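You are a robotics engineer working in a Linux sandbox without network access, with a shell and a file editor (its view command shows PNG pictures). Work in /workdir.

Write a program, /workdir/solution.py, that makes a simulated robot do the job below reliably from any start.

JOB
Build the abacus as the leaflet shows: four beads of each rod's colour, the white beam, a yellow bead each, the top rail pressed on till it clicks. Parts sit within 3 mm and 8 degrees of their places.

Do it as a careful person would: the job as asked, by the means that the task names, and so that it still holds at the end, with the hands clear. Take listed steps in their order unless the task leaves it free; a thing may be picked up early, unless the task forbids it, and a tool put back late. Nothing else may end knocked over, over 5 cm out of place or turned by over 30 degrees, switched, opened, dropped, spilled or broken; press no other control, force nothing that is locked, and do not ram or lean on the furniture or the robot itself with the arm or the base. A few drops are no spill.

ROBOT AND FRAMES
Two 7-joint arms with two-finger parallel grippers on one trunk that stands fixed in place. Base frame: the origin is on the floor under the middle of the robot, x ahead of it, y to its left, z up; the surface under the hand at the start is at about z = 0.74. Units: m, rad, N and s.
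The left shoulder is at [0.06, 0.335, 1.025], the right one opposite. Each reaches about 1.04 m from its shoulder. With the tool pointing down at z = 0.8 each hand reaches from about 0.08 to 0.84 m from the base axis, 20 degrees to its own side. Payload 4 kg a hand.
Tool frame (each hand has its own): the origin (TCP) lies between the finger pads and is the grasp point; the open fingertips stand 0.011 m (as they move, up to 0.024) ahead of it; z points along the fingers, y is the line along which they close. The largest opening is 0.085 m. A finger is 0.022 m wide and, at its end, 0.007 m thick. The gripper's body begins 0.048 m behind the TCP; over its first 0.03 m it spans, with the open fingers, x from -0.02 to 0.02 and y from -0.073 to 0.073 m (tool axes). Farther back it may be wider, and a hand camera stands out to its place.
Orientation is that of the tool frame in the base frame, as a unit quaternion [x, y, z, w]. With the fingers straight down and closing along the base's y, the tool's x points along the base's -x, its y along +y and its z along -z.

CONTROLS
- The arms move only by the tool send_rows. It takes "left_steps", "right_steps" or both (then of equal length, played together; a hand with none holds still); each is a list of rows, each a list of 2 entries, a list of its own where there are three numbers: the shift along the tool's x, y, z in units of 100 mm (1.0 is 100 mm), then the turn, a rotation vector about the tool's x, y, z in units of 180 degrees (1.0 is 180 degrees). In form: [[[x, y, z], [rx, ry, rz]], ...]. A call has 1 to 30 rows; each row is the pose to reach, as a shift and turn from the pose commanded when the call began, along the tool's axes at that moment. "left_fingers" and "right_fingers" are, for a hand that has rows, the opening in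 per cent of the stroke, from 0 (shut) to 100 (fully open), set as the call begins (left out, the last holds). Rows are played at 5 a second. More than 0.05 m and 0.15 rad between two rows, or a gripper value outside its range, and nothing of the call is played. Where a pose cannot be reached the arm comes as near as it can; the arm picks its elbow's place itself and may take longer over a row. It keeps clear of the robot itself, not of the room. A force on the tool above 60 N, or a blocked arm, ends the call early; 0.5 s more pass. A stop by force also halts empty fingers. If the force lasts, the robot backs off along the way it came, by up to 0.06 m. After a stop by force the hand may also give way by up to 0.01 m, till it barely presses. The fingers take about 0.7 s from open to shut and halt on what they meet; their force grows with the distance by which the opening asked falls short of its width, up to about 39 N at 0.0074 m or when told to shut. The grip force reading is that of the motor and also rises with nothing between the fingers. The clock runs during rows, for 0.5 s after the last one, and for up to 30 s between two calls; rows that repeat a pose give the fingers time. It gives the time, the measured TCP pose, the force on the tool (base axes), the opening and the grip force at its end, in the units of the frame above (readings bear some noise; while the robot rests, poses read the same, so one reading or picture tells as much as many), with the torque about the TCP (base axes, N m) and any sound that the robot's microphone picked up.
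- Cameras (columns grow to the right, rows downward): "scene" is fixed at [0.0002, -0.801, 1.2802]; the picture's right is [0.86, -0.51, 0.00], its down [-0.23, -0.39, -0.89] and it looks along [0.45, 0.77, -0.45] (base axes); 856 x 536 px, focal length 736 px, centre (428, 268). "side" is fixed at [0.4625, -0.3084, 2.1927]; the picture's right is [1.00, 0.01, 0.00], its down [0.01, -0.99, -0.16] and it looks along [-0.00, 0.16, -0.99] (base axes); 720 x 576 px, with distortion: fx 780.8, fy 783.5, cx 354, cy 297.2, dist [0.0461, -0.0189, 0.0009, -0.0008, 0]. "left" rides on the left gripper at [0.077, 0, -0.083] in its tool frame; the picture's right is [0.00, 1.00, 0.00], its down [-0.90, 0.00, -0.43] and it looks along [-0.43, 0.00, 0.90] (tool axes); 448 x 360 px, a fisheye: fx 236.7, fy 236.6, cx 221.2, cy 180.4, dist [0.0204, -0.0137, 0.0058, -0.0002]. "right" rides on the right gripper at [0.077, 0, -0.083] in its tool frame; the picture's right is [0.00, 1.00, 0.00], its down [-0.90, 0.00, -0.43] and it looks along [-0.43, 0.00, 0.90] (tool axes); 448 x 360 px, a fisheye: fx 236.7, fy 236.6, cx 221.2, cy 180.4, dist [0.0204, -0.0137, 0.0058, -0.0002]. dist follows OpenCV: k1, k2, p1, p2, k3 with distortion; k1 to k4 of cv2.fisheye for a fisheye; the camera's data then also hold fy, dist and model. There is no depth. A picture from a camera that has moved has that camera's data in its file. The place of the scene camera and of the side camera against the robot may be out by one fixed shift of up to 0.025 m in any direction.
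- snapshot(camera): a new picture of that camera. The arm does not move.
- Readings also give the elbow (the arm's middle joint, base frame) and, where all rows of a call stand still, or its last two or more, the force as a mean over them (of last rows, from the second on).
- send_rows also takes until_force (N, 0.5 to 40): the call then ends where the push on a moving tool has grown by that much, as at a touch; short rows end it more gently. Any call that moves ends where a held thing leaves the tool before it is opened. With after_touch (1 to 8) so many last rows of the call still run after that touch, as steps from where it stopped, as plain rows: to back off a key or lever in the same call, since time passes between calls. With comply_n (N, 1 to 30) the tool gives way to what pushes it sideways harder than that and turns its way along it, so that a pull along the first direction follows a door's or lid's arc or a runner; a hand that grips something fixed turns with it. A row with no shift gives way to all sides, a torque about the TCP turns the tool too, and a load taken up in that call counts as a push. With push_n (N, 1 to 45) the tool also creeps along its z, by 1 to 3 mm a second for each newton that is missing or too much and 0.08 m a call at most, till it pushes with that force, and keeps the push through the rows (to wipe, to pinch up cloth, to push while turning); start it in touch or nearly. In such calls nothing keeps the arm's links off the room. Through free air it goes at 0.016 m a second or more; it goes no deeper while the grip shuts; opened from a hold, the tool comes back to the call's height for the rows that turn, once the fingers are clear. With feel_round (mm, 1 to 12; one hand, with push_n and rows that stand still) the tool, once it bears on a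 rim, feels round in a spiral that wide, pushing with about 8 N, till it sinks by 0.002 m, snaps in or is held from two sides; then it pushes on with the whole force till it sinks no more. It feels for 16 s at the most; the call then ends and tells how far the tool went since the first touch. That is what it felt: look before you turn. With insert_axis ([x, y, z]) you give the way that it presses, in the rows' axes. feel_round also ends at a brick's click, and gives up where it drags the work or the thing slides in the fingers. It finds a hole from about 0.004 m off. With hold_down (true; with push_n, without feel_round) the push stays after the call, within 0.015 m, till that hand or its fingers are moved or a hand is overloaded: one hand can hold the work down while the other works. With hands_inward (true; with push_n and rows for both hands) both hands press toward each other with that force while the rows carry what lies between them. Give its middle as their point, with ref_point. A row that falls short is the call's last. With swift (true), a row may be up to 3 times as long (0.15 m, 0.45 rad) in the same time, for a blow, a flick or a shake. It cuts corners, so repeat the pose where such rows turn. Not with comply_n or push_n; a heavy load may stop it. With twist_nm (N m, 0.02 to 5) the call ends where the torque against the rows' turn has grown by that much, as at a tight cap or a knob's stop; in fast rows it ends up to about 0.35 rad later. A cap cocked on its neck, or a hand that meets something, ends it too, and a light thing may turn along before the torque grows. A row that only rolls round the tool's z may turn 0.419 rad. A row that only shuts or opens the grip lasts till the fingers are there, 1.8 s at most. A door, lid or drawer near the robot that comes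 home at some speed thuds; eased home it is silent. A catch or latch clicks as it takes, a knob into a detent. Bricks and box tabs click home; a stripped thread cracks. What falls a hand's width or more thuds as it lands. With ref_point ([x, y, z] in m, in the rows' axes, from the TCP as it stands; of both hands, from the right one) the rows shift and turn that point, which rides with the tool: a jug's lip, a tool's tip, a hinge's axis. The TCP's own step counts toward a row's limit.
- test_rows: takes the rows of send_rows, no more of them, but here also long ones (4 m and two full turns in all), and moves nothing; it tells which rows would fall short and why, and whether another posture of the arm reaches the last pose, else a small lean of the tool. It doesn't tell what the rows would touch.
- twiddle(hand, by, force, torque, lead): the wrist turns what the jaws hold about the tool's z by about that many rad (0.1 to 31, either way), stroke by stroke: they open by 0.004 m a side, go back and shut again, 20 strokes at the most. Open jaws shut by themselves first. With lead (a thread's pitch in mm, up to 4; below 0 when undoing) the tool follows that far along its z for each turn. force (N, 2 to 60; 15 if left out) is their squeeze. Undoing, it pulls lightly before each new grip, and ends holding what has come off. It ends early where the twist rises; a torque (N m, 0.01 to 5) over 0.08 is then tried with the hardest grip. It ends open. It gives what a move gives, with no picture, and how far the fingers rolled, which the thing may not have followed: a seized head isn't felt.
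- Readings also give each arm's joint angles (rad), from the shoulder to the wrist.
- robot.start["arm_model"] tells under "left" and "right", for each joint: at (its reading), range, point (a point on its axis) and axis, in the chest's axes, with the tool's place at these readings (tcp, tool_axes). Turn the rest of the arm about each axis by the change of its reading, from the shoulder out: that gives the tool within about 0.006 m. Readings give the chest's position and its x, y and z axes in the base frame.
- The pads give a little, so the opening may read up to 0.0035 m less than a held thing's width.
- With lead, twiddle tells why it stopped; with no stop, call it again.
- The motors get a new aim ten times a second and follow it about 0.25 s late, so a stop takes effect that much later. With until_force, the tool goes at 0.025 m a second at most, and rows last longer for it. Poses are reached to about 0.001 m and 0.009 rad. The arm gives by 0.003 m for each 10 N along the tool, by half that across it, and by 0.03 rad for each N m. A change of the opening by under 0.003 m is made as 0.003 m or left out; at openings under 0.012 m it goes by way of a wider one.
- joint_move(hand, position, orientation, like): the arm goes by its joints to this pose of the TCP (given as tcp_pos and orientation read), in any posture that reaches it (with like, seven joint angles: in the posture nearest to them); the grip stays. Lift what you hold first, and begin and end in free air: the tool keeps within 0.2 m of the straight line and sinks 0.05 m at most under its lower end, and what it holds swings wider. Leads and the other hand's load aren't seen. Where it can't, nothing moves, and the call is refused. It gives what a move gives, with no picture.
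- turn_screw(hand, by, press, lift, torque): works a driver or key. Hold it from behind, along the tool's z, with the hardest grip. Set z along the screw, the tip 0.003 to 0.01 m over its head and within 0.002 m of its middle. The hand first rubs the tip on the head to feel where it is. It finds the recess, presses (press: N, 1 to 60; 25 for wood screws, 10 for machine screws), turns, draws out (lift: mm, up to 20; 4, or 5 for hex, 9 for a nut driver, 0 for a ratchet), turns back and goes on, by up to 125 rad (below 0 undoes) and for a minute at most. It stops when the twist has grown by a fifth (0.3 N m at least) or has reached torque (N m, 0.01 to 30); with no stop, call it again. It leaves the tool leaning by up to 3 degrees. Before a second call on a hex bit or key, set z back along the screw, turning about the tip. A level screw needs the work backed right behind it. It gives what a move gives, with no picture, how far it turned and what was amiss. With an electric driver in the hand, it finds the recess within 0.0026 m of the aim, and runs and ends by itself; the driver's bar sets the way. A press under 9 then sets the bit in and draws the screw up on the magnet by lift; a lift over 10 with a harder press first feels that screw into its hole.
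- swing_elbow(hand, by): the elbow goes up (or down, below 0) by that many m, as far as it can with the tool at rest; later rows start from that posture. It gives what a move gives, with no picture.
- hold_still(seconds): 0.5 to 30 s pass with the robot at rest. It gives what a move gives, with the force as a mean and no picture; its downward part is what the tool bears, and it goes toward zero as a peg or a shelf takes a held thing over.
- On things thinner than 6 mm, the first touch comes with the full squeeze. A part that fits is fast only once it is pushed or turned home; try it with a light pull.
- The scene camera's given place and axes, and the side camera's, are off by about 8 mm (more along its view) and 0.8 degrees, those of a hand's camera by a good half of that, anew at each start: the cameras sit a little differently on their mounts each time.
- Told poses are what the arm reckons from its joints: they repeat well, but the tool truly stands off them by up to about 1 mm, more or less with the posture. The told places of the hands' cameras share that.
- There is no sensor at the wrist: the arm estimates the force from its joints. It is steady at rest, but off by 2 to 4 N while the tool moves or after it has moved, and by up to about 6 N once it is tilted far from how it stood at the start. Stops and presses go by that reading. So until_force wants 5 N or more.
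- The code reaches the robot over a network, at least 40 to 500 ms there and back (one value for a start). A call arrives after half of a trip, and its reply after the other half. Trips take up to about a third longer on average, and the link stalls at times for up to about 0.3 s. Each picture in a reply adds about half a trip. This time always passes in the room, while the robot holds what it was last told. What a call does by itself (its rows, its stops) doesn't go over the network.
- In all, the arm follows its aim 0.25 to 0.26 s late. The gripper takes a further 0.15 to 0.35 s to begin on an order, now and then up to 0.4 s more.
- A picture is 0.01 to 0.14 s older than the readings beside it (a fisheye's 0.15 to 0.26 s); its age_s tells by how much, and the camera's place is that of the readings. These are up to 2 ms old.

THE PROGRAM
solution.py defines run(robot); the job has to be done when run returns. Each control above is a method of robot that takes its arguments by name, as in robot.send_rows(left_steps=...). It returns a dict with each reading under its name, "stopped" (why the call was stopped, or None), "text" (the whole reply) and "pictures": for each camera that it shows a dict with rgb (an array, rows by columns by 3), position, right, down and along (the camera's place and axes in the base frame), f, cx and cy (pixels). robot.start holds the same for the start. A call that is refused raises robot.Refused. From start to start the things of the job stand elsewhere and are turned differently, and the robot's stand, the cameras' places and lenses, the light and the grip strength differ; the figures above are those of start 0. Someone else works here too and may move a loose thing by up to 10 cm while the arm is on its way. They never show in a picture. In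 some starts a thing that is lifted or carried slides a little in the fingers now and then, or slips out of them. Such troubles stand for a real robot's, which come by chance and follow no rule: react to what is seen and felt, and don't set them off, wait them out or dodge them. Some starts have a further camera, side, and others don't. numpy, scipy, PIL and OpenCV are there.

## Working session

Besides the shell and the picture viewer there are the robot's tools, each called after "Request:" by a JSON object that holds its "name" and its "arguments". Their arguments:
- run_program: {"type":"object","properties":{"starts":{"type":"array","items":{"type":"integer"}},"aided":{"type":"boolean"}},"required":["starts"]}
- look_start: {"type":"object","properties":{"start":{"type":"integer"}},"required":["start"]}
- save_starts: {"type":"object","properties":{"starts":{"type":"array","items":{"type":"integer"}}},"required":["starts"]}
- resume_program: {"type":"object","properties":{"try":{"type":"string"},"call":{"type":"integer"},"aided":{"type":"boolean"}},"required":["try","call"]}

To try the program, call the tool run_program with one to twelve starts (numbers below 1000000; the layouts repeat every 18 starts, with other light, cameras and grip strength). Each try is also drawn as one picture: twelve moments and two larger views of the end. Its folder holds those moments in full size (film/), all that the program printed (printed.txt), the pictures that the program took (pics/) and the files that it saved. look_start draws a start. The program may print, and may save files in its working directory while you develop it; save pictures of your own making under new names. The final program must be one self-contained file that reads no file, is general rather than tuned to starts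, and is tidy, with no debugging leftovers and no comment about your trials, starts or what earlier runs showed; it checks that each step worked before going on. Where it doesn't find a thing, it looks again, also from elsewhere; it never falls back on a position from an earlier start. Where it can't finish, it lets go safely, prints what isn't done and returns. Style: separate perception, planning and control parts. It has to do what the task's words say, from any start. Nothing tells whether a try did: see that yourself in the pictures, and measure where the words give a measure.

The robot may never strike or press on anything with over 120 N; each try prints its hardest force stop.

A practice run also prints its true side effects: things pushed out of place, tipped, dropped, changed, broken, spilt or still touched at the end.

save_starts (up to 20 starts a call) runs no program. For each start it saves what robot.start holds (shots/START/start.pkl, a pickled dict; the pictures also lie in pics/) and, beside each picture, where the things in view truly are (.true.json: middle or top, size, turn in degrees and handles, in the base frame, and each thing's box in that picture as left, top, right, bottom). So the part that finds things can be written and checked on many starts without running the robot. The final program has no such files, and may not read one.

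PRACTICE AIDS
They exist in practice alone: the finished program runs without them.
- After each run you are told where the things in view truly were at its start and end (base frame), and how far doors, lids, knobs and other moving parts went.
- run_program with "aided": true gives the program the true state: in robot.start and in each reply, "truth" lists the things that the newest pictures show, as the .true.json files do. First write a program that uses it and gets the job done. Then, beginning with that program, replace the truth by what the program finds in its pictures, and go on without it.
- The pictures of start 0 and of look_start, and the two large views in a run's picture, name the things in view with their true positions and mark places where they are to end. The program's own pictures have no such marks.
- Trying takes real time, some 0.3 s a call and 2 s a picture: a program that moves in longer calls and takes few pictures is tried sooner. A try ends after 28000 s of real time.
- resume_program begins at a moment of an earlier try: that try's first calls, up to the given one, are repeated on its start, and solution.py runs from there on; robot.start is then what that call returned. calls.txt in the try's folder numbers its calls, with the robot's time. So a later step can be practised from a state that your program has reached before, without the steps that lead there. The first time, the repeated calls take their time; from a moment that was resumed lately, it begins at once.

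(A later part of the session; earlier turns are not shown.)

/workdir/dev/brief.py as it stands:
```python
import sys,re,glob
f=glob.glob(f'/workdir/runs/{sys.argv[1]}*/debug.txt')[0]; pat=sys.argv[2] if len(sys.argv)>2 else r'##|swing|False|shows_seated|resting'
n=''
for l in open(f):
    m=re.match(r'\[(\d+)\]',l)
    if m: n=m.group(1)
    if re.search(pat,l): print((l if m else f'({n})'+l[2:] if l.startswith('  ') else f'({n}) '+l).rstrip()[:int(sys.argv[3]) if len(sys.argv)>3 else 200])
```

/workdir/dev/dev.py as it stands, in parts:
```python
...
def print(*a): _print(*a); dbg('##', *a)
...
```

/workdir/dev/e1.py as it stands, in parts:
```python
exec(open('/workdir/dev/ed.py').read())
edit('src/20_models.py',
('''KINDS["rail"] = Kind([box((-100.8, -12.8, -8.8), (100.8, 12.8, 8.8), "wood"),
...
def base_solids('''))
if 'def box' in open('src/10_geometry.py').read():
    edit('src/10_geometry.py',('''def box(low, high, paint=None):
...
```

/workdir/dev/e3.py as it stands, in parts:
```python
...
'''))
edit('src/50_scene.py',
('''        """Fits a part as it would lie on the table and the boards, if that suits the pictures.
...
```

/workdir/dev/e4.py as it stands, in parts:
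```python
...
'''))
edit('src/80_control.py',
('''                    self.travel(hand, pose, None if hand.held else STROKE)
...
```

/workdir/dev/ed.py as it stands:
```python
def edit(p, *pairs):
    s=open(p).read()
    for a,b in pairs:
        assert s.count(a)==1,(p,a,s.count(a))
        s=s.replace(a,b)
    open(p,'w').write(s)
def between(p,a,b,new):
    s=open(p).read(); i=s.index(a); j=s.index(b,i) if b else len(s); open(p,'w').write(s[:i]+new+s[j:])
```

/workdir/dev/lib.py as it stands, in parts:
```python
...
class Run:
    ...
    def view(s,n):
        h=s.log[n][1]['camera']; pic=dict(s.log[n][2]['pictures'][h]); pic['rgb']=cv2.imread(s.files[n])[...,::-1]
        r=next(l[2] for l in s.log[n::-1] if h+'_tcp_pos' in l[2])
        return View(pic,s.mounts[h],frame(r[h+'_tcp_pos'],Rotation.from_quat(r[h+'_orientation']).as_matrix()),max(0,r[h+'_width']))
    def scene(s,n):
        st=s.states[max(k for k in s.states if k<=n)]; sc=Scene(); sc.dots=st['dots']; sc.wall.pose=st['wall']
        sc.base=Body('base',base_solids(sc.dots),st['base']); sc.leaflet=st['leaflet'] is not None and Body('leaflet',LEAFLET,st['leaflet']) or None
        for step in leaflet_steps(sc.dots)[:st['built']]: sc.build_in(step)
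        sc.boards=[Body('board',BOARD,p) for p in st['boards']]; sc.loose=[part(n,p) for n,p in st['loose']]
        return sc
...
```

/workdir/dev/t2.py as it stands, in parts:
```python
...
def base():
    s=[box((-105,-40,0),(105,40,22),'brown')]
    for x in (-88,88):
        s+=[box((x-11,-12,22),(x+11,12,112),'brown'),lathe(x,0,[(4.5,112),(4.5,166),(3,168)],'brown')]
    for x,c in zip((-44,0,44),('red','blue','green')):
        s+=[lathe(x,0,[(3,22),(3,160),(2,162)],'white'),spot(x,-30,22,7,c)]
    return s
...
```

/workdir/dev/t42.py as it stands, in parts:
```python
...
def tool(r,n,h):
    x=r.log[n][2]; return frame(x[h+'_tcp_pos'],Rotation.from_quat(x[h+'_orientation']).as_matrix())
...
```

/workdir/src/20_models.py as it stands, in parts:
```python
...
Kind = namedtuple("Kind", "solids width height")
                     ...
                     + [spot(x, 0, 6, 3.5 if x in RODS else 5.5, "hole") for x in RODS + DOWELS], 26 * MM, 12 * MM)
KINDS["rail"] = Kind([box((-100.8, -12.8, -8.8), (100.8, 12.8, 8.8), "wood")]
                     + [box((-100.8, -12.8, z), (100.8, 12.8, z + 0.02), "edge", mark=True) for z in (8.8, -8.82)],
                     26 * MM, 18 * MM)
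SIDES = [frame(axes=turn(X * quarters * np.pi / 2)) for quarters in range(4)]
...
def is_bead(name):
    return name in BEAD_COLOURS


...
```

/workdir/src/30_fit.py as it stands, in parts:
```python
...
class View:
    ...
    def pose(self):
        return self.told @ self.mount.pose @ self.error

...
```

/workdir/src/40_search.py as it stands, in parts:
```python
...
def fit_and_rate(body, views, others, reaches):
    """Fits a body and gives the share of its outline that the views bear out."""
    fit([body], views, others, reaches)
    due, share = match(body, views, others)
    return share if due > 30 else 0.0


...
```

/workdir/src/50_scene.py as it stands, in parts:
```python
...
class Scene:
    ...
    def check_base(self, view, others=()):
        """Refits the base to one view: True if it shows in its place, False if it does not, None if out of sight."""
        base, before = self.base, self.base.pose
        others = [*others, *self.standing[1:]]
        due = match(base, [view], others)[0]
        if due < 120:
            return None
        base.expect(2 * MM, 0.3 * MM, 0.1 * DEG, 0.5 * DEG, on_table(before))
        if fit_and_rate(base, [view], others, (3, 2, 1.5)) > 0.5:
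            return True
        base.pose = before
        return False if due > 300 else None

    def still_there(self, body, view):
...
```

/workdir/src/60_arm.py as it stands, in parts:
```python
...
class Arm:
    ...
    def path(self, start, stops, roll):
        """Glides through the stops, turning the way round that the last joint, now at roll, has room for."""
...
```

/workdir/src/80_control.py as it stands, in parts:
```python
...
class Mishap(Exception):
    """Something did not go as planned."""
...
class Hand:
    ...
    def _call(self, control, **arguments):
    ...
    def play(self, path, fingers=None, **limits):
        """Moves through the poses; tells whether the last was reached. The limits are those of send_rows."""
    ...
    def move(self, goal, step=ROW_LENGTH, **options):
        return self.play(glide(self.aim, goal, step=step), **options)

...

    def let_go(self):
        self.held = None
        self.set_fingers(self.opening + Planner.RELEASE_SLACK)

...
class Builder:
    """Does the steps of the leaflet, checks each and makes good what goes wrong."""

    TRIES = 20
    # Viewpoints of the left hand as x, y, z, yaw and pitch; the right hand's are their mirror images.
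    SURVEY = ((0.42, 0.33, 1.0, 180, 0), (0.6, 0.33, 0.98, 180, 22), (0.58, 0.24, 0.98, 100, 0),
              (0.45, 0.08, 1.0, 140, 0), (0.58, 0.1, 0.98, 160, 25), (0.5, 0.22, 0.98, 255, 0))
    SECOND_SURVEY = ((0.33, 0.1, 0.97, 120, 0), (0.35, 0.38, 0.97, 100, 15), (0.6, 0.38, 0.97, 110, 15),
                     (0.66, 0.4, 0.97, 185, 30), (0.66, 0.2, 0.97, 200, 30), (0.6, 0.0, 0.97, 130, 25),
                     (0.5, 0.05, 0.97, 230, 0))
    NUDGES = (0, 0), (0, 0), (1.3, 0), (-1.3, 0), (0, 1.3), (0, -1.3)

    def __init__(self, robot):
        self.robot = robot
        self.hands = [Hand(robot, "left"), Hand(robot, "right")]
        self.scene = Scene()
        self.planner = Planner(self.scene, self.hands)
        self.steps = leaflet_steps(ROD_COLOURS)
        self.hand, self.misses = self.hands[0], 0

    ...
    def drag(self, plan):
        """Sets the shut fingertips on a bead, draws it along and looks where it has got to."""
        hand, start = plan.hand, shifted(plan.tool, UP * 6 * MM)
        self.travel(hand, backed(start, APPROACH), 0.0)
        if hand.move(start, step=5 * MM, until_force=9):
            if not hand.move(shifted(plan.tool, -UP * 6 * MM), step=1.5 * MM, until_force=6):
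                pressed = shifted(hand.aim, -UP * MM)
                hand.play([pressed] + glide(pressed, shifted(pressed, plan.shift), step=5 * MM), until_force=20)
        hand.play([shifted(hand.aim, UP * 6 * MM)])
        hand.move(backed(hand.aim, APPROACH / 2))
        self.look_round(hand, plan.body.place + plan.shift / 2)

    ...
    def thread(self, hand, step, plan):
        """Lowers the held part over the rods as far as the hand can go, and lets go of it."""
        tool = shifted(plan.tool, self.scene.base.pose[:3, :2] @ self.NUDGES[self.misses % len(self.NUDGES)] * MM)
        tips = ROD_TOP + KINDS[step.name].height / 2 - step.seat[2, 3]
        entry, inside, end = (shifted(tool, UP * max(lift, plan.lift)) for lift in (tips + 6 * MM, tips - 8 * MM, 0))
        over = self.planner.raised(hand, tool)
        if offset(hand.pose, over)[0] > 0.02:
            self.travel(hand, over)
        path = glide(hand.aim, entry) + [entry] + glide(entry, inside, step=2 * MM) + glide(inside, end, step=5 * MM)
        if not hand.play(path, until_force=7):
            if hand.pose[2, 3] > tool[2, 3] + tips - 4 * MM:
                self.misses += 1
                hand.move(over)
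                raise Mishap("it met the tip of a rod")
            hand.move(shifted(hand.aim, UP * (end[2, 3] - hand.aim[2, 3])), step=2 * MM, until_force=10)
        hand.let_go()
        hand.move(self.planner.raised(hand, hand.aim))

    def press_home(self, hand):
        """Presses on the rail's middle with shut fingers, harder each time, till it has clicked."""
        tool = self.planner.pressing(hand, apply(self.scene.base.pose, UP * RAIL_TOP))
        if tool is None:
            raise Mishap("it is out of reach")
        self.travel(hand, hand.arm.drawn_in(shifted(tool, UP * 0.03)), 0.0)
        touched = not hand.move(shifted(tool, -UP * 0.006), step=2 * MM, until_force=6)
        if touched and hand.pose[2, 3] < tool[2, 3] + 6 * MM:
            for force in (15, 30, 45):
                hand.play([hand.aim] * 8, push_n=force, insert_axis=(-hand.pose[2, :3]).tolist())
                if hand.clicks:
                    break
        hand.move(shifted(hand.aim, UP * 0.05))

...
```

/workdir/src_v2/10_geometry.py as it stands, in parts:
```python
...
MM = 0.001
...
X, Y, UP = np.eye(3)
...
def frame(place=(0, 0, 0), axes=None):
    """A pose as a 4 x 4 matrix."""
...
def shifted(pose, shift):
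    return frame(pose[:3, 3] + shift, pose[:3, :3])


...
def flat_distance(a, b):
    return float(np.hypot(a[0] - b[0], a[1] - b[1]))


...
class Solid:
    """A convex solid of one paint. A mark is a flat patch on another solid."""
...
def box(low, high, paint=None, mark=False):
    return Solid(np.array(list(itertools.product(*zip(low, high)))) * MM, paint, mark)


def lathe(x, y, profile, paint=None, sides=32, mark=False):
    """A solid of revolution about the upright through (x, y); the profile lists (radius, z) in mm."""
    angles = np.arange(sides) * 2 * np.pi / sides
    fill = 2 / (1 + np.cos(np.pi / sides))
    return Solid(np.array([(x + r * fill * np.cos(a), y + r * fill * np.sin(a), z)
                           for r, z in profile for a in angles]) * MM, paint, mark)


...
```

```bash
cd /workdir && python - <<'E'
import sys; sys.path.insert(0,'dev')
from ed import *
edit('src/20_models.py',('''KINDS["rail"] = Kind([box((-100.8, -12.8, -8.8), (100.8, 12.8, 8.8), "wood")]
                     + [box((-100.8, -12.8, z), (100.8, 12.8, z + 0.02), "edge", mark=True) for z in (8.8, -8.82)],
                     26 * MM, 18 * MM)''','''KINDS["rail"] = Kind([mirrored([(101, 12.8, 7.3), (99.5, 12.8, 8.8)], "wood")]
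                     + [box((-99.5, -12.8, z), (99.5, 12.8, z + 0.02), "edge", mark=True) for z in (8.8, -8.82)],
                     26 * MM, 18 * MM)'''),
('''def lathe(''','''def mirrored(corners, paint):
    """The solid that has these corners and their mirror images in all three planes of its frame."""
    return Solid([np.multiply(corner, signs) * MM
                  for corner in corners for signs in itertools.product((-1, 1), repeat=3)], paint)


def lathe('''))
edit('src/50_scene.py',('''        """Refits the base to one view: True if it shows in its place, False if it does not, None if out of sight."""
''','''        """Whether a view shows the base in its place; None if it is out of sight. A view from close by refits it."""
'''),('''        if fit_and_rate(base, [view], others, (3, 2, 1.5)) > 0.5:
            return True
        base.pose = before
        return False if due > 300 else None
''','''        shows = fit_and_rate(base, [view], others, (3, 2, 1.5)) > 0.5
        if not shows or flat_distance(view.hand.place, base.place) > 0.15:
            base.pose = before
        return bool(shows) if shows or due > 300 else None
'''))
edit('src/80_control.py',('''    NUDGES = (0, 0), (0, 0), (1.3, 0), (-1.3, 0), (0, 1.3), (0, -1.3)
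''','''    # Where to aim after so many misses, in mm along and across the row of rods.
    NUDGES = ((0, 0), (0, 0), (1.4, 0), (-1.4, 0), (0, 1.4), (0, -1.4), (0, 0), (1.7, 1.7), (-1.7, -1.7),
              (1.7, -1.7), (-1.7, 1.7), (2.8, 0), (-2.8, 0), (0, 2.8), (0, -2.8))
'''),
('''    def let_go(self):''','''    def push_down(self, force, **options):
        self.play([self.aim] * 8, push_n=force, insert_axis=(-self.pose[2, :3]).tolist(), **options)

    def let_go(self):'''),
('''                hand.play([hand.aim] * 8, push_n=force, insert_axis=(-hand.pose[2, :3]).tolist())
''','''                hand.push_down(force)
'''),
('''            if hand.pose[2, 3] > tool[2, 3] + tips - 4 * MM:
                self.misses += 1
                hand.move(over)
                raise Mishap("it met the tip of a rod")
''','''            caught = tool[2, 3] + tips - 4 * MM
            try:
                if hand.pose[2, 3] > caught and not is_bead(step.name):
                    hand.push_down(9, feel_round=3)
                if hand.pose[2, 3] > caught:
                    raise Mishap("it met the tip of a rod")
            except Mishap:
                self.misses += 1
                hand.move(over)
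                raise
'''),
('''pressed = shifted(hand.aim, -UP * MM)''','''pressed = shifted(hand.aim, -UP * 2.5 * MM)'''))
E
cat > dev/p2.py <<'E'

_thread = Builder.thread
def _biased(self, hand, step, plan):
    if not is_bead(step.name): plan = plan._replace(tool=shifted(plan.tool, self.scene.base.pose[:3, :2] @ np.array([2.0, 1.5]) * MM))
    _thread(self, hand, step, plan)
Builder.thread = _biased
E
python dev/mkresume.py 016_start13 259 p2; python dev/brief.py 016_start13 '.' 160 | awk -F'[][()]' '$2>=256 && $2<=264'
```

```text
2086 solution.py
[256] send_rows right 2 {'right_fingers': 0.0} t 574.4 [0.6625, -0.2355, 0.775] q [-0.15, 1.05, -0.45, 1.15, 0.21, 1.01, 1.52] ey -0.3919 w 0.0259 F [-0.7, -0.9
[257] send_rows right 5 {} t 576.0 [0.6616, -0.2354, 0.8345] q [-0.16, 0.97, -0.47, 1.12, 0.19, 1.13, 1.52] ey -0.3902 w 0.0259 F [0.7, -0.8, 0.6] []
[258] send_rows right 16 {} t 580.0 [0.5596, 0.121, 0.9573] q [0.56, 0.83, -0.3, 0.93, 0.14, 1.2, 0.43] ey -0.1701 w 0.0259 F [-1.0, -0.5, -0.3] []
[259] snap right
(259)  find_in_hand 0.1s 0.95 [-10.   -0.5  19.1] axis [12.1 -0. ] [557.2 115.9 936.5] yaw -110.6 tilt 0.4
(259)  check_base 0.1s True [652.3  78.9 740.1] yaw 69.3 tilt 0.1 [442.28   0.74]
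(259)  line_up 0.3s cost 0.79 lift 0 yaw/lean [-111.   -0.   12.    0.]
[260] send_rows right 4 {} t 581.8 [0.6555, 0.083, 0.9571] q [0.49, 1.04, -0.29, 0.49, 0.13, 1.46, 0.59] ey -0.1651 w 0.0259 F [0.0, -1.5, 0.5] []
[261] send_rows right 21 {'until_force': 7} t 587.0 [0.6548, 0.0844, 0.881] q [0.46, 1.06, -0.29, 0.7, 0.14, 1.22, 0.59] ey -0.1721 w 0.0259 F [0.3, -0.2, 2.8] 
[262] send_rows right 2 {'right_fingers': 42.23529411764706} t 588.5 [0.6549, 0.0842, 0.8809] q [0.46, 1.06, -0.29, 0.7, 0.14, 1.22, 0.59] ey -0.1721 w 0.0365 F
[263] send_rows right 4 {} t 589.9 [0.6544, 0.0843, 0.9548] q [0.48, 1.03, -0.29, 0.52, 0.13, 1.43, 0.59] ey -0.1669 w 0.0365 F [-0.8, -0.2, 1.6] []
[264] send_rows right 4 {} t 591.3 [0.5593, 0.1145, 0.9531] q [0.68, 1.01, -0.22, 0.53, 0.19, 1.61, 0.42] ey -0.112 w 0.0365 F [0.3, -1.8, 1.6] []Traceback (most recent call last):
  File "<stdin>", line 3, in <module>
  File "/workdir/dev/ed.py", line 4, in edit
    assert s.count(a)==1,(p,a,s.count(a))
           ^^^^^^^^^^^^^
AssertionError: ('src/20_models.py', 'def lathe(', 0)
```

```bash
cd /workdir && grep -n "def lathe\|def box" src/*.py; grep -c mirrored src/20_models.py; python - <<'E'
import sys; sys.path.insert(0,'dev')
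from ed import *
edit('src/20_models.py',('''KINDS["rail"] = Kind([box((-100.8, -12.8, -8.8), (100.8, 12.8, 8.8), "wood")]
                     + [box((-100.8, -12.8, z), (100.8, 12.8, z + 0.02), "edge", mark=True) for z in (8.8, -8.82)],
                     26 * MM, 18 * MM)''','''KINDS["rail"] = Kind([mirrored([(101, 12.8, 7.3), (99.5, 12.8, 8.8)], "wood")]
                     + [box((-99.5, -12.8, z), (99.5, 12.8, z + 0.02), "edge", mark=True) for z in (8.8, -8.82)],
                     26 * MM, 18 * MM)'''))
edit('src/10_geometry.py',('''def lathe(''','''def mirrored(corners, paint):
    """The solid that has these corners and their mirror images in all three planes of its frame."""
    return Solid([np.multiply(corner, signs) * MM
                  for corner in corners for signs in itertools.product((-1, 1), repeat=3)], paint)


def lathe('''))
edit('src/50_scene.py',('''        """Refits the base to one view: True if it shows in its place, False if it does not, None if out of sight."""
''','''        """Whether a view shows the base in its place; None if it is out of sight. A view from close by refits it."""
'''),('''        if fit_and_rate(base, [view], others, (3, 2, 1.5)) > 0.5:
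            return True
        base.pose = before
        return False if due > 300 else None
''','''        shows = fit_and_rate(base, [view], others, (3, 2, 1.5)) > 0.5
        if not shows or flat_distance(view.hand.place, base.place) > 0.15:
            base.pose = before
        return bool(shows) if shows or due > 300 else None
'''))
edit('src/80_control.py',('''    NUDGES = (0, 0), (0, 0), (1.3, 0), (-1.3, 0), (0, 1.3), (0, -1.3)
''','''    # Where to aim after so many misses, in mm along and across the row of rods.
    NUDGES = ((0, 0), (0, 0), (1.4, 0), (-1.4, 0), (0, 1.4), (0, -1.4), (0, 0), (1.7, 1.7), (-1.7, -1.7),
              (1.7, -1.7), (-1.7, 1.7), (2.8, 0), (-2.8, 0), (0, 2.8), (0, -2.8))
'''),
('''                hand.play([hand.aim] * 8, push_n=force, insert_axis=(-hand.pose[2, :3]).tolist())
''','''                hand.push_down(force)
'''),
('''    def let_go(self):''','''    def push_down(self, force, **options):
        self.play([self.aim] * 8, push_n=force, insert_axis=(-self.pose[2, :3]).tolist(), **options)

    def let_go(self):'''),
('''            if hand.pose[2, 3] > tool[2, 3] + tips - 4 * MM:
                self.misses += 1
                hand.move(over)
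                raise Mishap("it met the tip of a rod")
''','''            caught = tool[2, 3] + tips - 4 * MM
            try:
                if hand.pose[2, 3] > caught and not is_bead(step.name):
                    hand.push_down(9, feel_round=3)
                if hand.pose[2, 3] > caught:
                    raise Mishap("it met the tip of a rod")
            except Mishap:
                self.misses += 1
                hand.move(over)
                raise
'''),
('''pressed = shifted(hand.aim, -UP * MM)''','''pressed = shifted(hand.aim, -UP * 2.5 * MM)'''))
E
python dev/mkresume.py 016_start13 259 p2
```

```text
src/10_geometry.py:218:def box(low, high, paint=None, mark=False):
src/10_geometry.py:222:def lathe(x, y, profile, paint=None, sides=32, mark=False):
0
2103 solution.py
```

Request:
{"name": "resume_program", "arguments": {"try": "runs/016_start13", "call": 259}}

```text
start 13: the program ran to its end; ended at 1118 s after 226 calls; force stops 0; side effects: none; picture: runs/018_start13/film.png
truly, at the start (base frame, m): abacus base middle [0.652, 0.079, 0.824], turned 69.0 degrees; red bead middle [0.602, 0.322, 0.757], turned 71.0 degrees; red bead middle [0.627, 0.391, 0.757], turned -21.0 degrees; red bead middle [0.741, 0.337, 0.757], turned -169.0 degrees; red bead middle [0.585, -0.122, 0.757], turned -90.0 degrees; yellow bead middle [0.622, 0.458, 0.757], turned -179.0 degrees; blue bead middle [0.745, 0.417, 0.757], turned -149.0 degrees; blue bead middle [0.736, 0.23, 0.757], turned -161.0 degrees; blue bead middle [0.365, 0.348, 0.749], turned -15.0 degrees; blue bead middle [0.344, -0.173, 0.749], turned 158.0 degrees; yellow bead middle [0.499, 0.254, 0.757], turned 10.0 degrees; green bead middle [0.582, -0.195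, 0.757], turned -90.0 degrees; green bead middle [0.419, 0.264, 0.749], turned 129.0 degrees; green bead middle [0.584, -0.281, 0.757], turned -90.0 degrees; green bead middle [0.46, -0.118, 0.753], turned 41.0 degrees; yellow bead middle [0.487, -0.294, 0.757], turned 158.0 degrees
truly, at the end (base frame, m): abacus base middle [0.652, 0.08, 0.824], turned 68.0 degrees; red bead middle [0.634, 0.039, 0.775], turned 44.0 degrees; red bead middle [0.635, 0.039, 0.811], turned -58.0 degrees; red bead middle [0.634, 0.038, 0.793], turned 163.0 degrees; red bead middle [0.634, 0.039, 0.829], turned -23.0 degrees; yellow bead middle [0.652, 0.08, 0.875], turned 141.0 degrees; blue bead middle [0.652, 0.081, 0.775], turned 117.0 degrees; blue bead middle [0.652, 0.08, 0.793], turned 178.0 degrees; blue bead middle [0.652, 0.08, 0.829], turned 67.0 degrees; blue bead middle [0.651, 0.081, 0.811], turned 168.0 degrees; yellow bead middle [0.635, 0.039, 0.875], turned -14.0 degrees; green bead middle [0.668, 0.122, 0.811], turned -18.0 degrees; green bead middle [0.668, 0.122, 0.775], turned 162.0 degrees; green bead middle [0.668, 0.122, 0.829], turned -19.0 degrees; green bead middle [0.668, 0.122, 0.793], turned 109.0 degrees; yellow bead middle [0.669, 0.122, 0.875], turned -74.0 degrees
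row 9 (right hand): it sank and bears again, or is held from two sides; the commanded pose is now the measured one.
top rail: stopped in row 9 (right hand): it sank and bears again, or is held from two sides; the commanded pose is now the measured one.
top rail: stopped in row 9 (right hand): it sank and bears again, or is held from two sides; the commanded pose is now the measured one.
top rail: stopped in row 9 (right hand): it sank and bears again, or is held from two sides; the commanded pose is now the measured one.
top rail: stopped in row 9 (right hand): it sank and bears again, or is held from two sides; the commanded pose is now the measured one.
top rail: stopped in row 9 (right hand): it sank and bears again, or is held from two sides; the commanded pose is now the measured one.
top rail: stopped in row 9 (right hand): it sank and bears again, or is held from two sides; the commanded pose is now the measured one.
top rail: stopped in row 9 (right hand): it sank and bears again, or is held from two sides; the commanded pose is now the measured one.
top rail: stopped in row 9 (right hand): it sank and bears again, or is held from two sides; the commanded pose is now the measured one.
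top rail: stopped in row 9 (right hand): it sank and bears again, or is held from two sides; the commanded pose is now the measured one.
top rail: it met the tip of a rod.
top rail: stopped in row 9 (right hand): it sank and bears again, or is held from two sides; the commanded pose is now the measured one.
top rail: stopped in row 9 (right hand): it sank and bears again, or is held from two sides; the commanded pose is now the measured one.
top rail: stopped in row 9 (right hand): it sank and bears again, or is held from two sides; the commanded pose is now the measured one.
top rail: stopped in row 9 (right hand): it sank and bears again, or is held from two sides; the commanded pose is now the measured one.
top rail: stopped in row 9 (right hand): it sank and bears again, or is held from two sides; the commanded pose is now the measured one.
top rail: stopped in row 9 (right hand): it sank and bears again, or is held from two sides; the commanded pose is now the measured one.
top rail: stopped in row 9 (right hand): it sank and bears again, or is held from two sides; the commanded pose is now the measured one.
top rail: stopped in row 9 (right hand): it sank and bears again, or is held from two sides; the commanded pose is now the measured one.
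Not done: top rail.
```

```bash
cd /workdir && grep -E "until_force': (7|10)|push_n|##" runs/018_start13/debug.txt | sed -E 's/ q \[[^]]*\]//; s/ey \S+//' | cut -c1-290 | head -50; python - <<'E'
import pickle
L=pickle.load(open('/workdir/runs/018_start13/log.pkl','rb'))
for n,kw,r in L:
    if 'feel_round' in kw: print(r['stopped'], [k for k in r if 'touch' in k], r.get('the right tool went since the first touch'))
E
```

```text
[6] send_rows right 21 {'until_force': 7} t 588.1 [0.654, 0.0869, 0.9345]  w 0.0259 F [0.7, -1.0, 3.9] ['stopped in row 9 (right hand): the force on the tool changed by as much as was asked; the ']
[7] send_rows right 9 {'push_n': 9} t 595.0 [0.654, 0.0845, 0.8804]  w 0.0259 F [1.0, 0.3, 2.7] ['the right tool went since the first touch: [0.0001, -0.0025, -0.0541]', 'stopped in row 9 (right hand): it sank and bears again, or is held from two sides; the com']
## white beam: stopped in row 9 (right hand): it sank and bears again, or is held from two sides; the commanded pose is now the measured one.
[12] send_rows right 21 {'until_force': 7} t 603.2 [0.6532, 0.0875, 0.9346]  w 0.0259 F [0.0, -1.2, 1.2] ['stopped in row 10 (right hand): the force on the tool changed by as much as was asked; the']
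[13] send_rows right 9 {'push_n': 9} t 610.3 [0.6541, 0.0843, 0.8805]  w 0.0259 F [-0.2, 0.4, 1.1] ['the right tool went since the first touch: [0.001, -0.0033, -0.0541]', 'stopped in row 9 (right hand): it sank and bears again, or is held from two sides; the com']
## white beam: stopped in row 9 (right hand): it sank and bears again, or is held from two sides; the commanded pose is now the measured one.
[35] send_rows left 21 {'until_force': 7} t 652.0 [0.6489, 0.075, 0.9341]  w 0.0259 F [-1.2, 0.4, -1.2] ['stopped in row 10 (left hand): the force on the tool changed by as much as was asked; the ']
[36] send_rows left 9 {'push_n': 9} t 659.4 [0.6493, 0.0714, 0.8799]  w 0.0259 F [-0.3, -2.1, 1.8] ['the left tool went since the first touch: [0.0001, -0.0034, -0.0541]', 'stopped in row 9 (left hand): it sank and bears again, or is held from two sides; the comm']
## white beam: stopped in row 9 (left hand): it sank and bears again, or is held from two sides; the commanded pose is now the measured one.
[41] send_rows left 21 {'until_force': 7} t 669.3 [0.6486, 0.0721, 0.8811]  w 0.0259 F [4.5, -0.8, 0.3] []
[56] send_rows left 18 {'until_force': 7} t 700.1 [0.6368, 0.0387, 0.8905]  w 0.0356 F [-0.2, -4.7, 1.2] []
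[71] send_rows left 18 {'until_force': 7} t 731.1 [0.6526, 0.0817, 0.8909]  w 0.0359 F [-1.7, -4.6, 0.2] []
[87] send_rows right 18 {'until_force': 7} t 766.3 [0.6647, 0.114, 0.8925]  w 0.0356 F [1.1, -1.4, 2.8] []
[103] send_rows right 12 {'until_force': 7} t 796.8 [0.6523, 0.0893, 0.9351]  w 0.0259 F [0.5, -0.1, 2.7] ['stopped in row 9 (right hand): the force on the tool changed by as much as was asked; the ']
[104] send_rows right 9 {'push_n': 9} t 805.4 [0.6533, 0.0851, 0.9256]  w 0.0259 F [-0.1, -0.7, 2.7] ['the right tool went since the first touch: [0.0013, -0.0044, -0.0095]', 'stopped in row 9 (right hand): it sank and bears again, or is held from two sides; the com']
## top rail: stopped in row 9 (right hand): it sank and bears again, or is held from two sides; the commanded pose is now the measured one.
[109] send_rows right 12 {'until_force': 7} t 813.5 [0.653, 0.0884, 0.9342]  w 0.0259 F [-0.9, -0.8, 2.0] ['stopped in row 9 (right hand): the force on the tool changed by as much as was asked; the ']
[110] send_rows right 9 {'push_n': 9} t 818.0 [0.6537, 0.0854, 0.9249]  w 0.0259 F [-0.3, -1.0, 2.8] ['the right tool went since the first touch: [0.0004, -0.0031, -0.0092]', 'stopped in row 9 (right hand): it sank and bears again, or is held from two sides; the com']
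## top rail: stopped in row 9 (right hand): it sank and bears again, or is held from two sides; the commanded pose is now the measured one.
[115] send_rows right 12 {'until_force': 7} t 825.9 [0.6536, 0.0898, 0.9339]  w 0.0259 F [-1.0, -0.1, 4.0] ['stopped in row 9 (right hand): the force on the tool changed by as much as was asked; the ']
[116] send_rows right 9 {'push_n': 9} t 830.7 [0.6533, 0.085, 0.9244]  w 0.0259 F [0.8, 0.0, 3.8] ['the right tool went since the first touch: [-0.0004, -0.0048, -0.0091]', 'stopped in row 9 (right hand): it sank and bears again, or is held from two sides; the com']
## top rail: stopped in row 9 (right hand): it sank and bears again, or is held from two sides; the commanded pose is now the measured one.
[121] send_rows right 12 {'until_force': 7} t 838.7 [0.6533, 0.0859, 0.9316]  w 0.0259 F [-0.1, -0.8, 1.6] ['stopped in row 10 (right hand): the force on the tool changed by as much as was asked; the']
[122] send_rows right 9 {'push_n': 9} t 842.1 [0.6534, 0.0855, 0.9244]  w 0.0259 F [1.4, -1.0, 1.6] ['the right tool went since the first touch: [0.0002, -0.0008, -0.0073]', 'stopped in row 9 (right hand): it sank and bears again, or is held from two sides; the com']
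## top rail: stopped in row 9 (right hand): it sank and bears again, or is held from two sides; the commanded pose is now the measured one.
[127] send_rows right 12 {'until_force': 7} t 852.2 [0.6516, 0.0892, 0.9332]  w 0.0259 F [0.2, -0.8, 3.6] ['stopped in row 9 (right hand): the force on the tool changed by as much as was asked; the ']
[128] send_rows right 9 {'push_n': 9} t 857.1 [0.6535, 0.0853, 0.9239]  w 0.0259 F [-0.2, -1.0, 2.7] ['the right tool went since the first touch: [0.0018, -0.0039, -0.0091]', 'stopped in row 9 (right hand): it sank and bears again, or is held from two sides; the com']
## top rail: stopped in row 9 (right hand): it sank and bears again, or is held from two sides; the commanded pose is now the measured one.
[133] send_rows right 12 {'until_force': 7} t 867.0 [0.6544, 0.0877, 0.9327]  w 0.0259 F [1.0, -0.6, 2.7] ['stopped in row 10 (right hand): the force on the tool changed by as much as was asked; the']
[134] send_rows right 9 {'push_n': 9} t 871.2 [0.6539, 0.0854, 0.9237]  w 0.0259 F [0.3, -0.6, 3.0] ['the right tool went since the first touch: [-0.0007, -0.0024, -0.0089]', 'stopped in row 9 (right hand): it sank and bears again, or is held from two sides; the com']
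## top rail: stopped in row 9 (right hand): it sank and bears again, or is held from two sides; the commanded pose is now the measured one.
[139] send_rows right 12 {'until_force': 7} t 879.3 [0.6529, 0.0889, 0.9323]  w 0.0259 F [-0.5, -0.9, 1.5] ['stopped in row 9 (right hand): the force on the tool changed by as much as was asked; the ']
[140] send_rows right 9 {'push_n': 9} t 884.1 [0.6533, 0.0848, 0.9232]  w 0.0259 F [0.3, -0.2, 1.5] ['the right tool went since the first touch: [0.0006, -0.0042, -0.0091]', 'stopped in row 9 (right hand): it sank and bears again, or is held from two sides; the com']
## top rail: stopped in row 9 (right hand): it sank and bears again, or is held from two sides; the commanded pose is now the measured one.
[145] send_rows right 12 {'until_force': 7} t 893.1 [0.6519, 0.0905, 0.9318]  w 0.0259 F [0.2, 0.2, 3.6] ['stopped in row 9 (right hand): the force on the tool changed by as much as was asked; the ']
[146] send_rows right 9 {'push_n': 9} t 900.6 [0.653, 0.0844, 0.9218]  w 0.0259 F [-0.9, -0.9, 2.9] ['the right tool went since the first touch: [0.0018, -0.0065, -0.0099]', 'stopped in row 9 (right hand): it sank and bears again, or is held from two sides; the com']
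## top rail: stopped in row 9 (right hand): it sank and bears again, or is held from two sides; the commanded pose is now the measured one.
[151] send_rows right 12 {'until_force': 7} t 910.3 [0.6535, 0.0849, 0.9284]  w 0.0259 F [0.2, -1.1, 3.2] ['stopped in row 9 (right hand): the force on the tool changed by as much as was asked; the ']
[152] send_rows right 9 {'push_n': 9} t 913.2 [0.6535, 0.0847, 0.9218]  w 0.0259 F [2.4, -1.2, 3.0] ['the right tool went since the first touch: [-0.0001, 0.0, -0.0067]', 'stopped in row 9 (right hand): it sank and bears again, or is held from two sides; the com']
## top rail: stopped in row 9 (right hand): it sank and bears again, or is held from two sides; the commanded pose is now the measured one.
[157] send_rows right 12 {'until_force': 7} t 922.4 [0.6544, 0.0889, 0.9302]  w 0.0259 F [1.0, 0.0, 2.9] ['stopped in row 8 (right hand): the force on the tool changed by as much as was asked; the ']
[158] send_rows right 9 {'push_n': 9} t 927.1 [0.6529, 0.0842, 0.9213]  w 0.0259 F [1.2, -1.7, 2.8] ['the right tool went since the first touch: [-0.0017, -0.0048, -0.009]', 'stopped in row 9 (right hand): it sank and bears again, or is held from two sides; the com']
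## top rail: stopped in row 9 (right hand): it sank and bears again, or is held from two sides; the commanded pose is now the measured one.
[163] send_rows right 12 {'until_force': 7} t 936.3 [0.65, 0.0877, 0.9297]  w 0.0259 F [0.5, -0.3, 1.6] ['stopped in row 9 (right hand): the force on the tool changed by as much as was asked; the ']
[164] send_rows right 9 {'push_n': 9} t 942.2 [0.6535, 0.0846, 0.9203]  w 0.0259 F [-0.6, -0.7, 3.1] ['the right tool went since the first touch: [0.0033, -0.003, -0.0095]', 'stopped in row 9 (right hand): it sank and bears again, or is held from two sides; the com']
## top rail: stopped in row 9 (right hand): it sank and bears again, or is held from two sides; the commanded pose is now the measured one.
[169] send_rows right 12 {'until_force': 7} t 951.4 [0.6541, 0.0908, 0.9291]  w 0.0259 F [-0.3, -0.7, 2.6] ['stopped in row 9 (right hand): the force on the tool changed by as much as was asked; the ']
[170] send_rows right 9 {'push_n': 9} t 968.6 [0.6532, 0.0893, 0.9255]  w 0.0259 F [-0.4, -4.0, 11.1] ['the right tool went since the first touch: [-0.0011, -0.0019, -0.0032]']
## top rail: it met the tip of a rod.
[175] send_rows right 12 {'until_force': 7} t 977.4 [0.6519, 0.085, 0.9234]  w 0.0259 F [1.7, -0.7, 2.3] ['stopped in row 11 (right hand): the force on the tool changed by as much as was asked; the']
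stopped in row 9 (right hand): it sank and bears again, or is held from two sides; the commanded pose is now the measured one ['the right tool went since the first touch'] [0.0001, -0.0025, -0.0541]
stopped in row 9 (right hand): it sank and bears again, or is held from two sides; the commanded pose is now the measured one ['the right tool went since the first touch'] [0.001, -0.0033, -0.0541]
stopped in row 9 (left hand): it sank and bears again, or is held from two sides; the commanded pose is now the measured one ['the left tool went since the first touch'] None
stopped in row 9 (right hand): it sank and bears again, or is held from two sides; the commanded pose is now the measured one ['the right tool went since the first touch'] [0.0013, -0.0044, -0.0095]
stopped in row 9 (right hand): it sank and bears again, or is held from two sides; the commanded pose is now the measured one ['the right tool went since the first touch'] [0.0004, -0.0031, -0.0092]
stopped in row 9 (right hand): it sank and bears again, or is held from two sides; the commanded pose is now the measured one ['the right tool went since the first touch'] [-0.0004, -0.0048, -0.0091]
stopped in row 9 (right hand): it sank and bears again, or is held from two sides; the commanded pose is now the measured one ['the right tool went since the first touch'] [0.0002, -0.0008, -0.0073]
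stopped in row 9 (right hand): it sank and bears again, or is held from two sides; the commanded pose is now the measured one ['the right tool went since the first touch'] [0.0018, -0.0039, -0.0091]
stopped in row 9 (right hand): it sank and bears again, or is held from two sides; the commanded pose is now the measured one ['the right tool went since the first touch'] [-0.0007, -0.0024, -0.0089]
stopped in row 9 (right hand): it sank and bears again, or is held from two sides; the commanded pose is now the measured one ['the right tool went since the first touch'] [0.0006, -0.0042, -0.0091]
stopped in row 9 (right hand): it sank and bears again, or is held from two sides; the commanded pose is now the measured one ['the right tool went since the first touch'] [0.0018, -0.0065, -0.0099]
stopped in row 9 (right hand): it sank and bears again, or is held from two sides; the commanded pose is now the measured one ['the right tool went since the first touch'] [-0.0001, 0.0, -0.0067]
stopped in row 9 (right hand): it sank and bears again, or is held from two sides; the commanded pose is now the measured one ['the right tool went since the first touch'] [-0.0017, -0.0048, -0.009]
stopped in row 9 (right hand): it sank and bears again, or is held from two sides; the commanded pose is now the measured one ['the right tool went since the first touch'] [0.0033, -0.003, -0.0095]
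None ['the right tool went since the first touch'] [-0.0011, -0.0019, -0.0032]
stopped in row 9 (right hand): it sank and bears again, or is held from two sides; the commanded pose is now the measured one ['the right tool went since the first touch'] [0.0011, -0.0006, -0.0065]
stopped in row 9 (right hand): it sank and bears again, or is held from two sides; the commanded pose is now the measured one ['the right tool went since the first touch'] [0.0031, -0.0045, -0.0096]
stopped in row 9 (right hand): it sank and bears again, or is held from two sides; the commanded pose is now the measured one ['the right tool went since the first touch'] [-0.0025, -0.003, -0.0092]
stopped in row 9 (right hand): it sank and bears again, or is held from two sides; the commanded pose is now the measured one ['the right tool went since the first touch'] [0.0016, -0.0046, -0.0093]
stopped in row 9 (right hand): it sank and bears again, or is held from two sides; the commanded pose is now the measured one ['the right tool went since the first touch'] [-0.0019, -0.0046, -0.0006]
stopped in row 9 (right hand): it sank and bears again, or is held from two sides; the commanded pose is now the measured one ['the right tool went since the first touch'] [-0.0003, -0.0039, -0.0057]
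stopped in row 9 (right hand): it sank and bears again, or is held from two sides; the commanded pose is now the measured one ['the right tool went since the first touch'] [0.0011, -0.0015, -0.0082]
stopped in row 9 (right hand): it sank and bears again, or is held from two sides; the commanded pose is now the measured one ['the right tool went since the first touch'] [0.0021, -0.005, -0.0097]
```

```bash
cd /workdir && python - <<'E'
import sys; sys.path.insert(0,'dev')
from ed import *
edit('src/80_control.py',('''        self.play([self.aim] * 8, push_n=force, insert_axis=(-self.pose[2, :3]).tolist(), **options)
''','''        rows = {f"{self.name}_steps": np.zeros((8, 2, 3)).tolist()}
        self._call(self.robot.send_rows, **rows, push_n=force, insert_axis=(-self.pose[2, :3]).tolist(), **options)
'''),
('''            try:
                if hand.pose[2, 3] > caught and not is_bead(step.name):
                    hand.push_down(9, feel_round=3)
                if hand.pose[2, 3] > caught:
                    raise Mishap("it met the tip of a rod")
            except Mishap:
                self.misses += 1
                hand.move(over)
                raise
''','''            if hand.pose[2, 3] > caught and not is_bead(step.name):
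                hand.push_down(9, feel_round=3)
            if hand.pose[2, 3] > caught:
                self.misses += 1
                hand.move(over)
                raise Mishap("it met the tip of a rod")
'''))
E
python dev/brief.py 018_start13 '.' 200 | awk -F'[][()]' '$2>=3 && $2<=36' | sed -E 's/ q \[[^]]*\]//; s/ey \S+//' | grep -v holes_show
```

```text
[3] send_rows right 2 {} t 583.5 [0.5606, 0.1197, 0.957]  w 0.0259 F [-1.3, -0.6, 0.4] []
[4] snap right
(4)  find_in_hand 0.1s 0.95 [-9.8 -0.5 19.1] axis [12. -0.] [558.2 114.6 936.3] yaw -110.6 tilt 0.2
(4)  check_base 0.1s True [651.9  79.3 740. ] yaw 69.4 tilt 0.0 [442.62   0.72]
(4)  line_up 0.3s cost 0.79 lift 0 yaw/lean [-111.   -0.   12.    0.]
[5] send_rows right 4 {} t 585.3 [0.6535, 0.0855, 0.9564]  w 0.0259 F [0.1, 0.1, 0.8] []
[6] send_rows right 21 {'until_force': 7} t 588.1 [0.654, 0.0869, 0.9345]  w 0.0259 F [0.7, -1.0, 3.9] ['stopped in row 9 (right hand): the force
[7] send_rows right 9 {'push_n': 9} t 595.0 [0.654, 0.0845, 0.8804]  w 0.0259 F [1.0, 0.3, 2.7] ['the right tool went since the first touch: [0.
[8] send_rows right 4 {} t 596.5 [0.6539, 0.0866, 0.9562]  w 0.0259 F [-0.2, -0.6, 2.6] []
(8) ## white beam: stopped in row 9 (right hand): it sank and bears again, or is held from two sides; the commanded pose is now the measured one.
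[9] send_rows right 4 {} t 598.0 [0.5606, 0.1195, 0.9568]  w 0.0259 F [0.3, 0.8, 1.6] []
[10] snap right
(10)  find_in_hand 0.1s 0.96 [-9.7 -0.3 19.2] axis [11.6 -0. ] [558.4 114.5 936. ] yaw -110.7 tilt 0.6
(10)  check_base 0.1s True [651.8  79.7 740. ] yaw 69.5 tilt 0.0 [445.68   0.73]
(10)  line_up 0.4s cost 0.88 lift 0 yaw/lean [-111.   -0.   12.    0.]
[11] send_rows right 4 {} t 600.1 [0.6537, 0.0874, 0.9575]  w 0.0259 F [0.8, -0.3, 1.2] []
[12] send_rows right 21 {'until_force': 7} t 603.2 [0.6532, 0.0875, 0.9346]  w 0.0259 F [0.0, -1.2, 1.2] ['stopped in row 10 (right hand): the for
[13] send_rows right 9 {'push_n': 9} t 610.3 [0.6541, 0.0843, 0.8805]  w 0.0259 F [-0.2, 0.4, 1.1] ['the right tool went since the first touch: [
[14] send_rows right 4 {} t 611.7 [0.6532, 0.0864, 0.957]  w 0.0259 F [-0.2, -0.6, 1.0] []
(14) ## white beam: stopped in row 9 (right hand): it sank and bears again, or is held from two sides; the commanded pose is now the measured one.
[15] send_rows right 4 {} t 613.1 [0.5597, 0.12, 0.9566]  w 0.0259 F [0.5, 0.5, 0.8] []
[16] snap right
(16)  find_in_hand 0.1s 0.96 [-9.5 -0.5 19.2] axis [10.  0.] [557.3 115.1 935.8] yaw -110.9 tilt 1.7
(16)  check_base 0.1s True [651.5  79.9 740. ] yaw 69.5 tilt 0.0 [453.87   0.72]
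(16)  line_up 0.2s None
(16)  resting 0.2s [405.5  31.  766.7] yaw 90.1 tilt 170.0
[17] send_rows right 8 {} t 616.0 [0.4052, 0.0311, 0.9563]  w 0.0259 F [1.5, -1.1, 1.5] []
[18] snap right
(18)  find_in_hand 1.6s 0.92 [-10.1  -0.7  19.7] axis [10.1  0. ] [404.5  24.6 935.1] yaw -90.0 tilt 0.1
(18)  check_base 0.1s True [651.5  79.9 740. ] yaw 69.5 tilt 0.0 [482.04   0.69]
(18)  review 0.2s n=4
(18)  resting 0.3s [405.7  31.5 767.2] yaw 90.1 tilt 169.8
[19] send_rows right 6 {} t 620.2 [0.4064, 0.0311, 0.7911]  w 0.0259 F [-0.8, 0.0, 1.6] []
[20] send_rows right 14 {'until_force': 6} t 623.6 [0.4056, 0.0315, 0.7671]  w 0.0259 F [1.0, -0.1, 1.8] []
[21] send_rows right 2 {'right_fingers': 42.23529411764706} t 624.8 [0.4056, 0.0314, 0.7673]  w 0.0365 F [1.1, -0.3, 1.9] []
[22] send_rows right 3 {} t 626.0 [0.4062, 0.0315, 0.8273]  w 0.0365 F [0.9, 0.4, 1.8] []
(22)  choose_grip 0.5s left cost 0.35 open 0.039 beam [404.9  25.  746. ] yaw -90.0 tilt 0.0 yaw/lean [90.  0.  0.  0.] hold [-10.    0.   19.6] [0. 0.]
[23] send_rows right 19 {} t 631.0 [0.4207, -0.3596, 1.0604]  w 0.0365 F [0.6, 0.8, -0.1] []
[24] send_rows left 15 {'left_fingers': 45.88235294117648} t 635.0 [0.4045, 0.0143, 0.9514]  w 0.0389 F [-0.3, -1.8, -2.1] []
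[25] snap left
(25)  check_base 0.1s True [651.5  79.9 740. ] yaw 69.5 tilt 0.0 [568.29   0.87]
(25)  review 0.2s n=5 beam [405.2  26.7 746. ] yaw -89.9 tilt 0.0
(25)  choose_grip 0.1s left cost 0.13 open 0.039 beam [405.2  26.7 746. ] yaw -89.9 tilt 0.0 yaw/lean [90. -0.  0.  0.] hold [-10.    0.   19.6] [-0.  0.]
[26] send_rows left 5 {'left_fingers': 45.88235294117648} t 637.2 [0.4056, 0.017, 0.8255]  w 0.0389 F [0.5, -1.3, -1.6] []
[27] snap left
(27)  check_base 0.0s None [651.5  79.9 740. ] yaw 69.5 tilt 0.0 [121.75   0.28]
(27)  review 0.4s n=5 beam [405.3  27.  746. ] yaw -90.0 tilt 0.0
(27)  choose_grip 0.0s left cost 0.13 open 0.039 beam [405.3  27.  746. ] yaw -90.0 tilt 0.0 yaw/lean [90. -0. -0.  0.] hold [-10.    0.   19.6] [0. 0.]
[28] send_rows left 8 {'until_force': 9, 'left_fingers': 45.88235294117648} t 641.0 [0.4055, 0.0174, 0.7658]  w 0.0389 F [1.0, -1.7, -0.5] []
[29] snap left
(29)  still_there 0.1s True [405.   26.6 746. ] yaw -90.0 tilt 0.0 [909.92   1.  ]
[30] send_rows left 2 {'left_fingers': 0.0} t 642.7 [0.4057, 0.0173, 0.7661]  w 0.0259 F [0.9, -1.7, 0.6] []
[31] send_rows left 6 {} t 644.5 [0.4057, 0.0166, 0.8263]  w 0.0259 F [1.3, -0.9, -2.4] []
[32] send_rows left 10 {} t 647.1 [0.5556, 0.1062, 0.9554]  w 0.0259 F [0.1, -0.4, -2.6] []
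[33] snap left
(33)  find_in_hand 0.1s 0.99 [-9.   1.7 20.1] axis [ 0.3 -0. ] [557.1 115.2 935.4] yaw -110.3 tilt 0.4
(33)  check_base 0.1s True [651.   80.8 739.9] yaw 69.5 tilt 0.1 [614.95   0.87]
(33)  line_up 0.3s cost 0.12 lift 0 yaw/lean [70.  0.  0.  0.]
[34] send_rows left 4 {} t 649.0 [0.6493, 0.0742, 0.9563]  w 0.0259 F [-1.7, -2.4, -1.1] []
[35] send_rows left 21 {'until_force': 7} t 652.0 [0.6489, 0.075, 0.9341]  w 0.0259 F [-1.2, 0.4, -1.2] ['stopped in row 10 (left hand): the force
[36] send_rows left 9 {'push_n': 9} t 659.4 [0.6493, 0.0714, 0.8799]  w 0.0259 F [-0.3, -2.1, 1.8] ['the left tool went since the first touch: [0.0
```

```bash
cd /workdir && head -5 runs/015_start7/debug.txt | cut -c1-200; python dev/brief.py 015_start7 '.' 220 | sed -E 's/ q \[[^]]*\]//; s/ey \S+//' | grep -A22 -m1 dragging | cut -c1-200; cat dev/p1.py; python dev/brief.py 014_start7 '##'
```

```text
[1] hold_still right 0 {} t 615.0 [0.4203, -0.3598, 1.0609] q [0.01, 0.13, 0.11, 1.67, -0.02, 1.34, 0.11] ey -0.3352 w 0.0851 F [-0.8, -1.4, -0.1] []
[2] hold_still right 0 {} t 616.3 [0.4203, -0.3598, 1.0609] q [0.01, 0.13, 0.11, 1.67, -0.02, 1.34, 0.11] ey -0.3352 w 0.0851 F [-0.7, -1.4, -0.1] []
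    dragging 0.2s None
    dragging 0.2s right 7.36 [ 896.7 -254.6  749. ] yaw -0.0 tilt 0.0 [-135.    0.   50.    0.] [-0.05  -0.087  0.   ]
    dragging 0.2s None
(2)  dragging 0.2s None
(2)  dragging 0.2s right 7.36 [ 896.7 -254.6  749. ] yaw -0.0 tilt 0.0 [-135.    0.   50.    0.] [-0.05  -0.087  0.   ]
(2)  dragging 0.2s None
(2)  dragging 0.2s None
[3] send_rows left 8 {} t 621.9 [0.4203, 0.3611, 1.0607]  w 0.0851 F [1.4, -0.2, 0.5] []
[4] send_rows right 20 {'right_fingers': 0.0} t 627.6 [0.8559, -0.2966, 0.8255]  w 0.0 F [1.0, -0.7, -1.4] []
[5] send_rows right 14 {'until_force': 9} t 631.3 [0.8884, -0.2639, 0.787]  w 0.0 F [1.2, -0.5, -0.8] []
[6] send_rows right 9 {'until_force': 6} t 634.0 [0.8895, -0.2637, 0.7824]  w 0.0 F [2.2, -1.0, -0.1] ['stopped in row 9 (right hand): the force on the tool change
[7] send_rows right 22 {'until_force': 20} t 639.3 [0.8394, -0.3501, 0.7813]  w 0.0 F [2.8, -0.7, 0.9] []
[8] send_rows right 2 {} t 640.6 [0.8396, -0.3497, 0.7868]  w 0.0 F [1.4, -1.5, -0.5] []
[9] send_rows right 2 {} t 642.1 [0.8231, -0.3669, 0.806]  w 0.0 F [2.0, -1.6, 0.4] []
[10] send_rows right 14 {} t 645.8 [0.722, -0.3043, 0.9541]  w 0.0 F [-0.9, -2.6, -2.4] []
[11] send_rows right 2 {'right_fingers': 99.99999999999999} t 648.1 [0.7221, -0.3043, 0.9546]  w 0.0851 F [-0.5, -3.4, -2.3] []
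[12] snap right
[13] send_rows right 14 {} t 652.5 [0.7418, -0.3628, 0.9417]  w 0.0851 F [-0.5, -2.4, 0.5] []
[14] snap right
[15] send_rows right 14 {} t 656.9 [0.7416, -0.3044, 0.9419]  w 0.0851 F [0.1, -2.3, 0.2] []
[16] snap right
[17] send_rows right 14 {} t 661.2 [0.7363, -0.2449, 0.9421]  w 0.0851 F [1.3, -1.8, 0.0] []
[18] snap right
(18)  holes_show 0.0s 1 0.02
(18)  holes_show 0.0s -1 0.20
(18)  search 7.7s n=9 beam [ 705.4 -298.9  754. ] yaw -88.0 tilt 0.0; rail [ 770.5 -298.5  757. ] yaw -92.0 tilt 0.0; green [ 886.8 -272.1  749. ] yaw -0.0 tilt 0.0
def PRELUDE(self):
    self.scene.loose = []; self.hand = self.hands[1]
    self.look_round(self.hand, self.hand.pose[:3, 3])
(234) ## green bead 4: it slipped out of the right hand.
(243) ## green bead 4: none that a hand can grip is known, looking again.
(286) ## green bead 4: none that a hand can grip is known, looking again.
(338) ## Giving up: none is found that a hand can grip.
(341) ## Not done: green bead 4, white beam, yellow bead on the red rod, yellow bead on the blue rod, yellow bead on the green rod, top rail.
```

```bash
cd /workdir && grep -E " 61[345]\.[0-9]" runs/014_start7/calls.txt | head; ls runs/015_start7; head -3 runs/015_start7/calls.txt;  grep -n "t 61[34]" runs/014_start7/debug.txt | cut -c1-100
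```

```text
248 613.5 s send_rows
249 613.9 s snapshot
calls.txt
debug.txt
film
film.png
log.pkl
pics
printed.txt
solution.py
states.pkl
1 1.8 s swing_elbow
2 10.2 s joint_move
3 12.3 s swing_elbow
441:[248] send_rows left 8 {} t 613.5 [0.5999, 0.3297, 0.9797] q [0.15, 0.36, 0.21, 1.72, -0.13, 0.6
```

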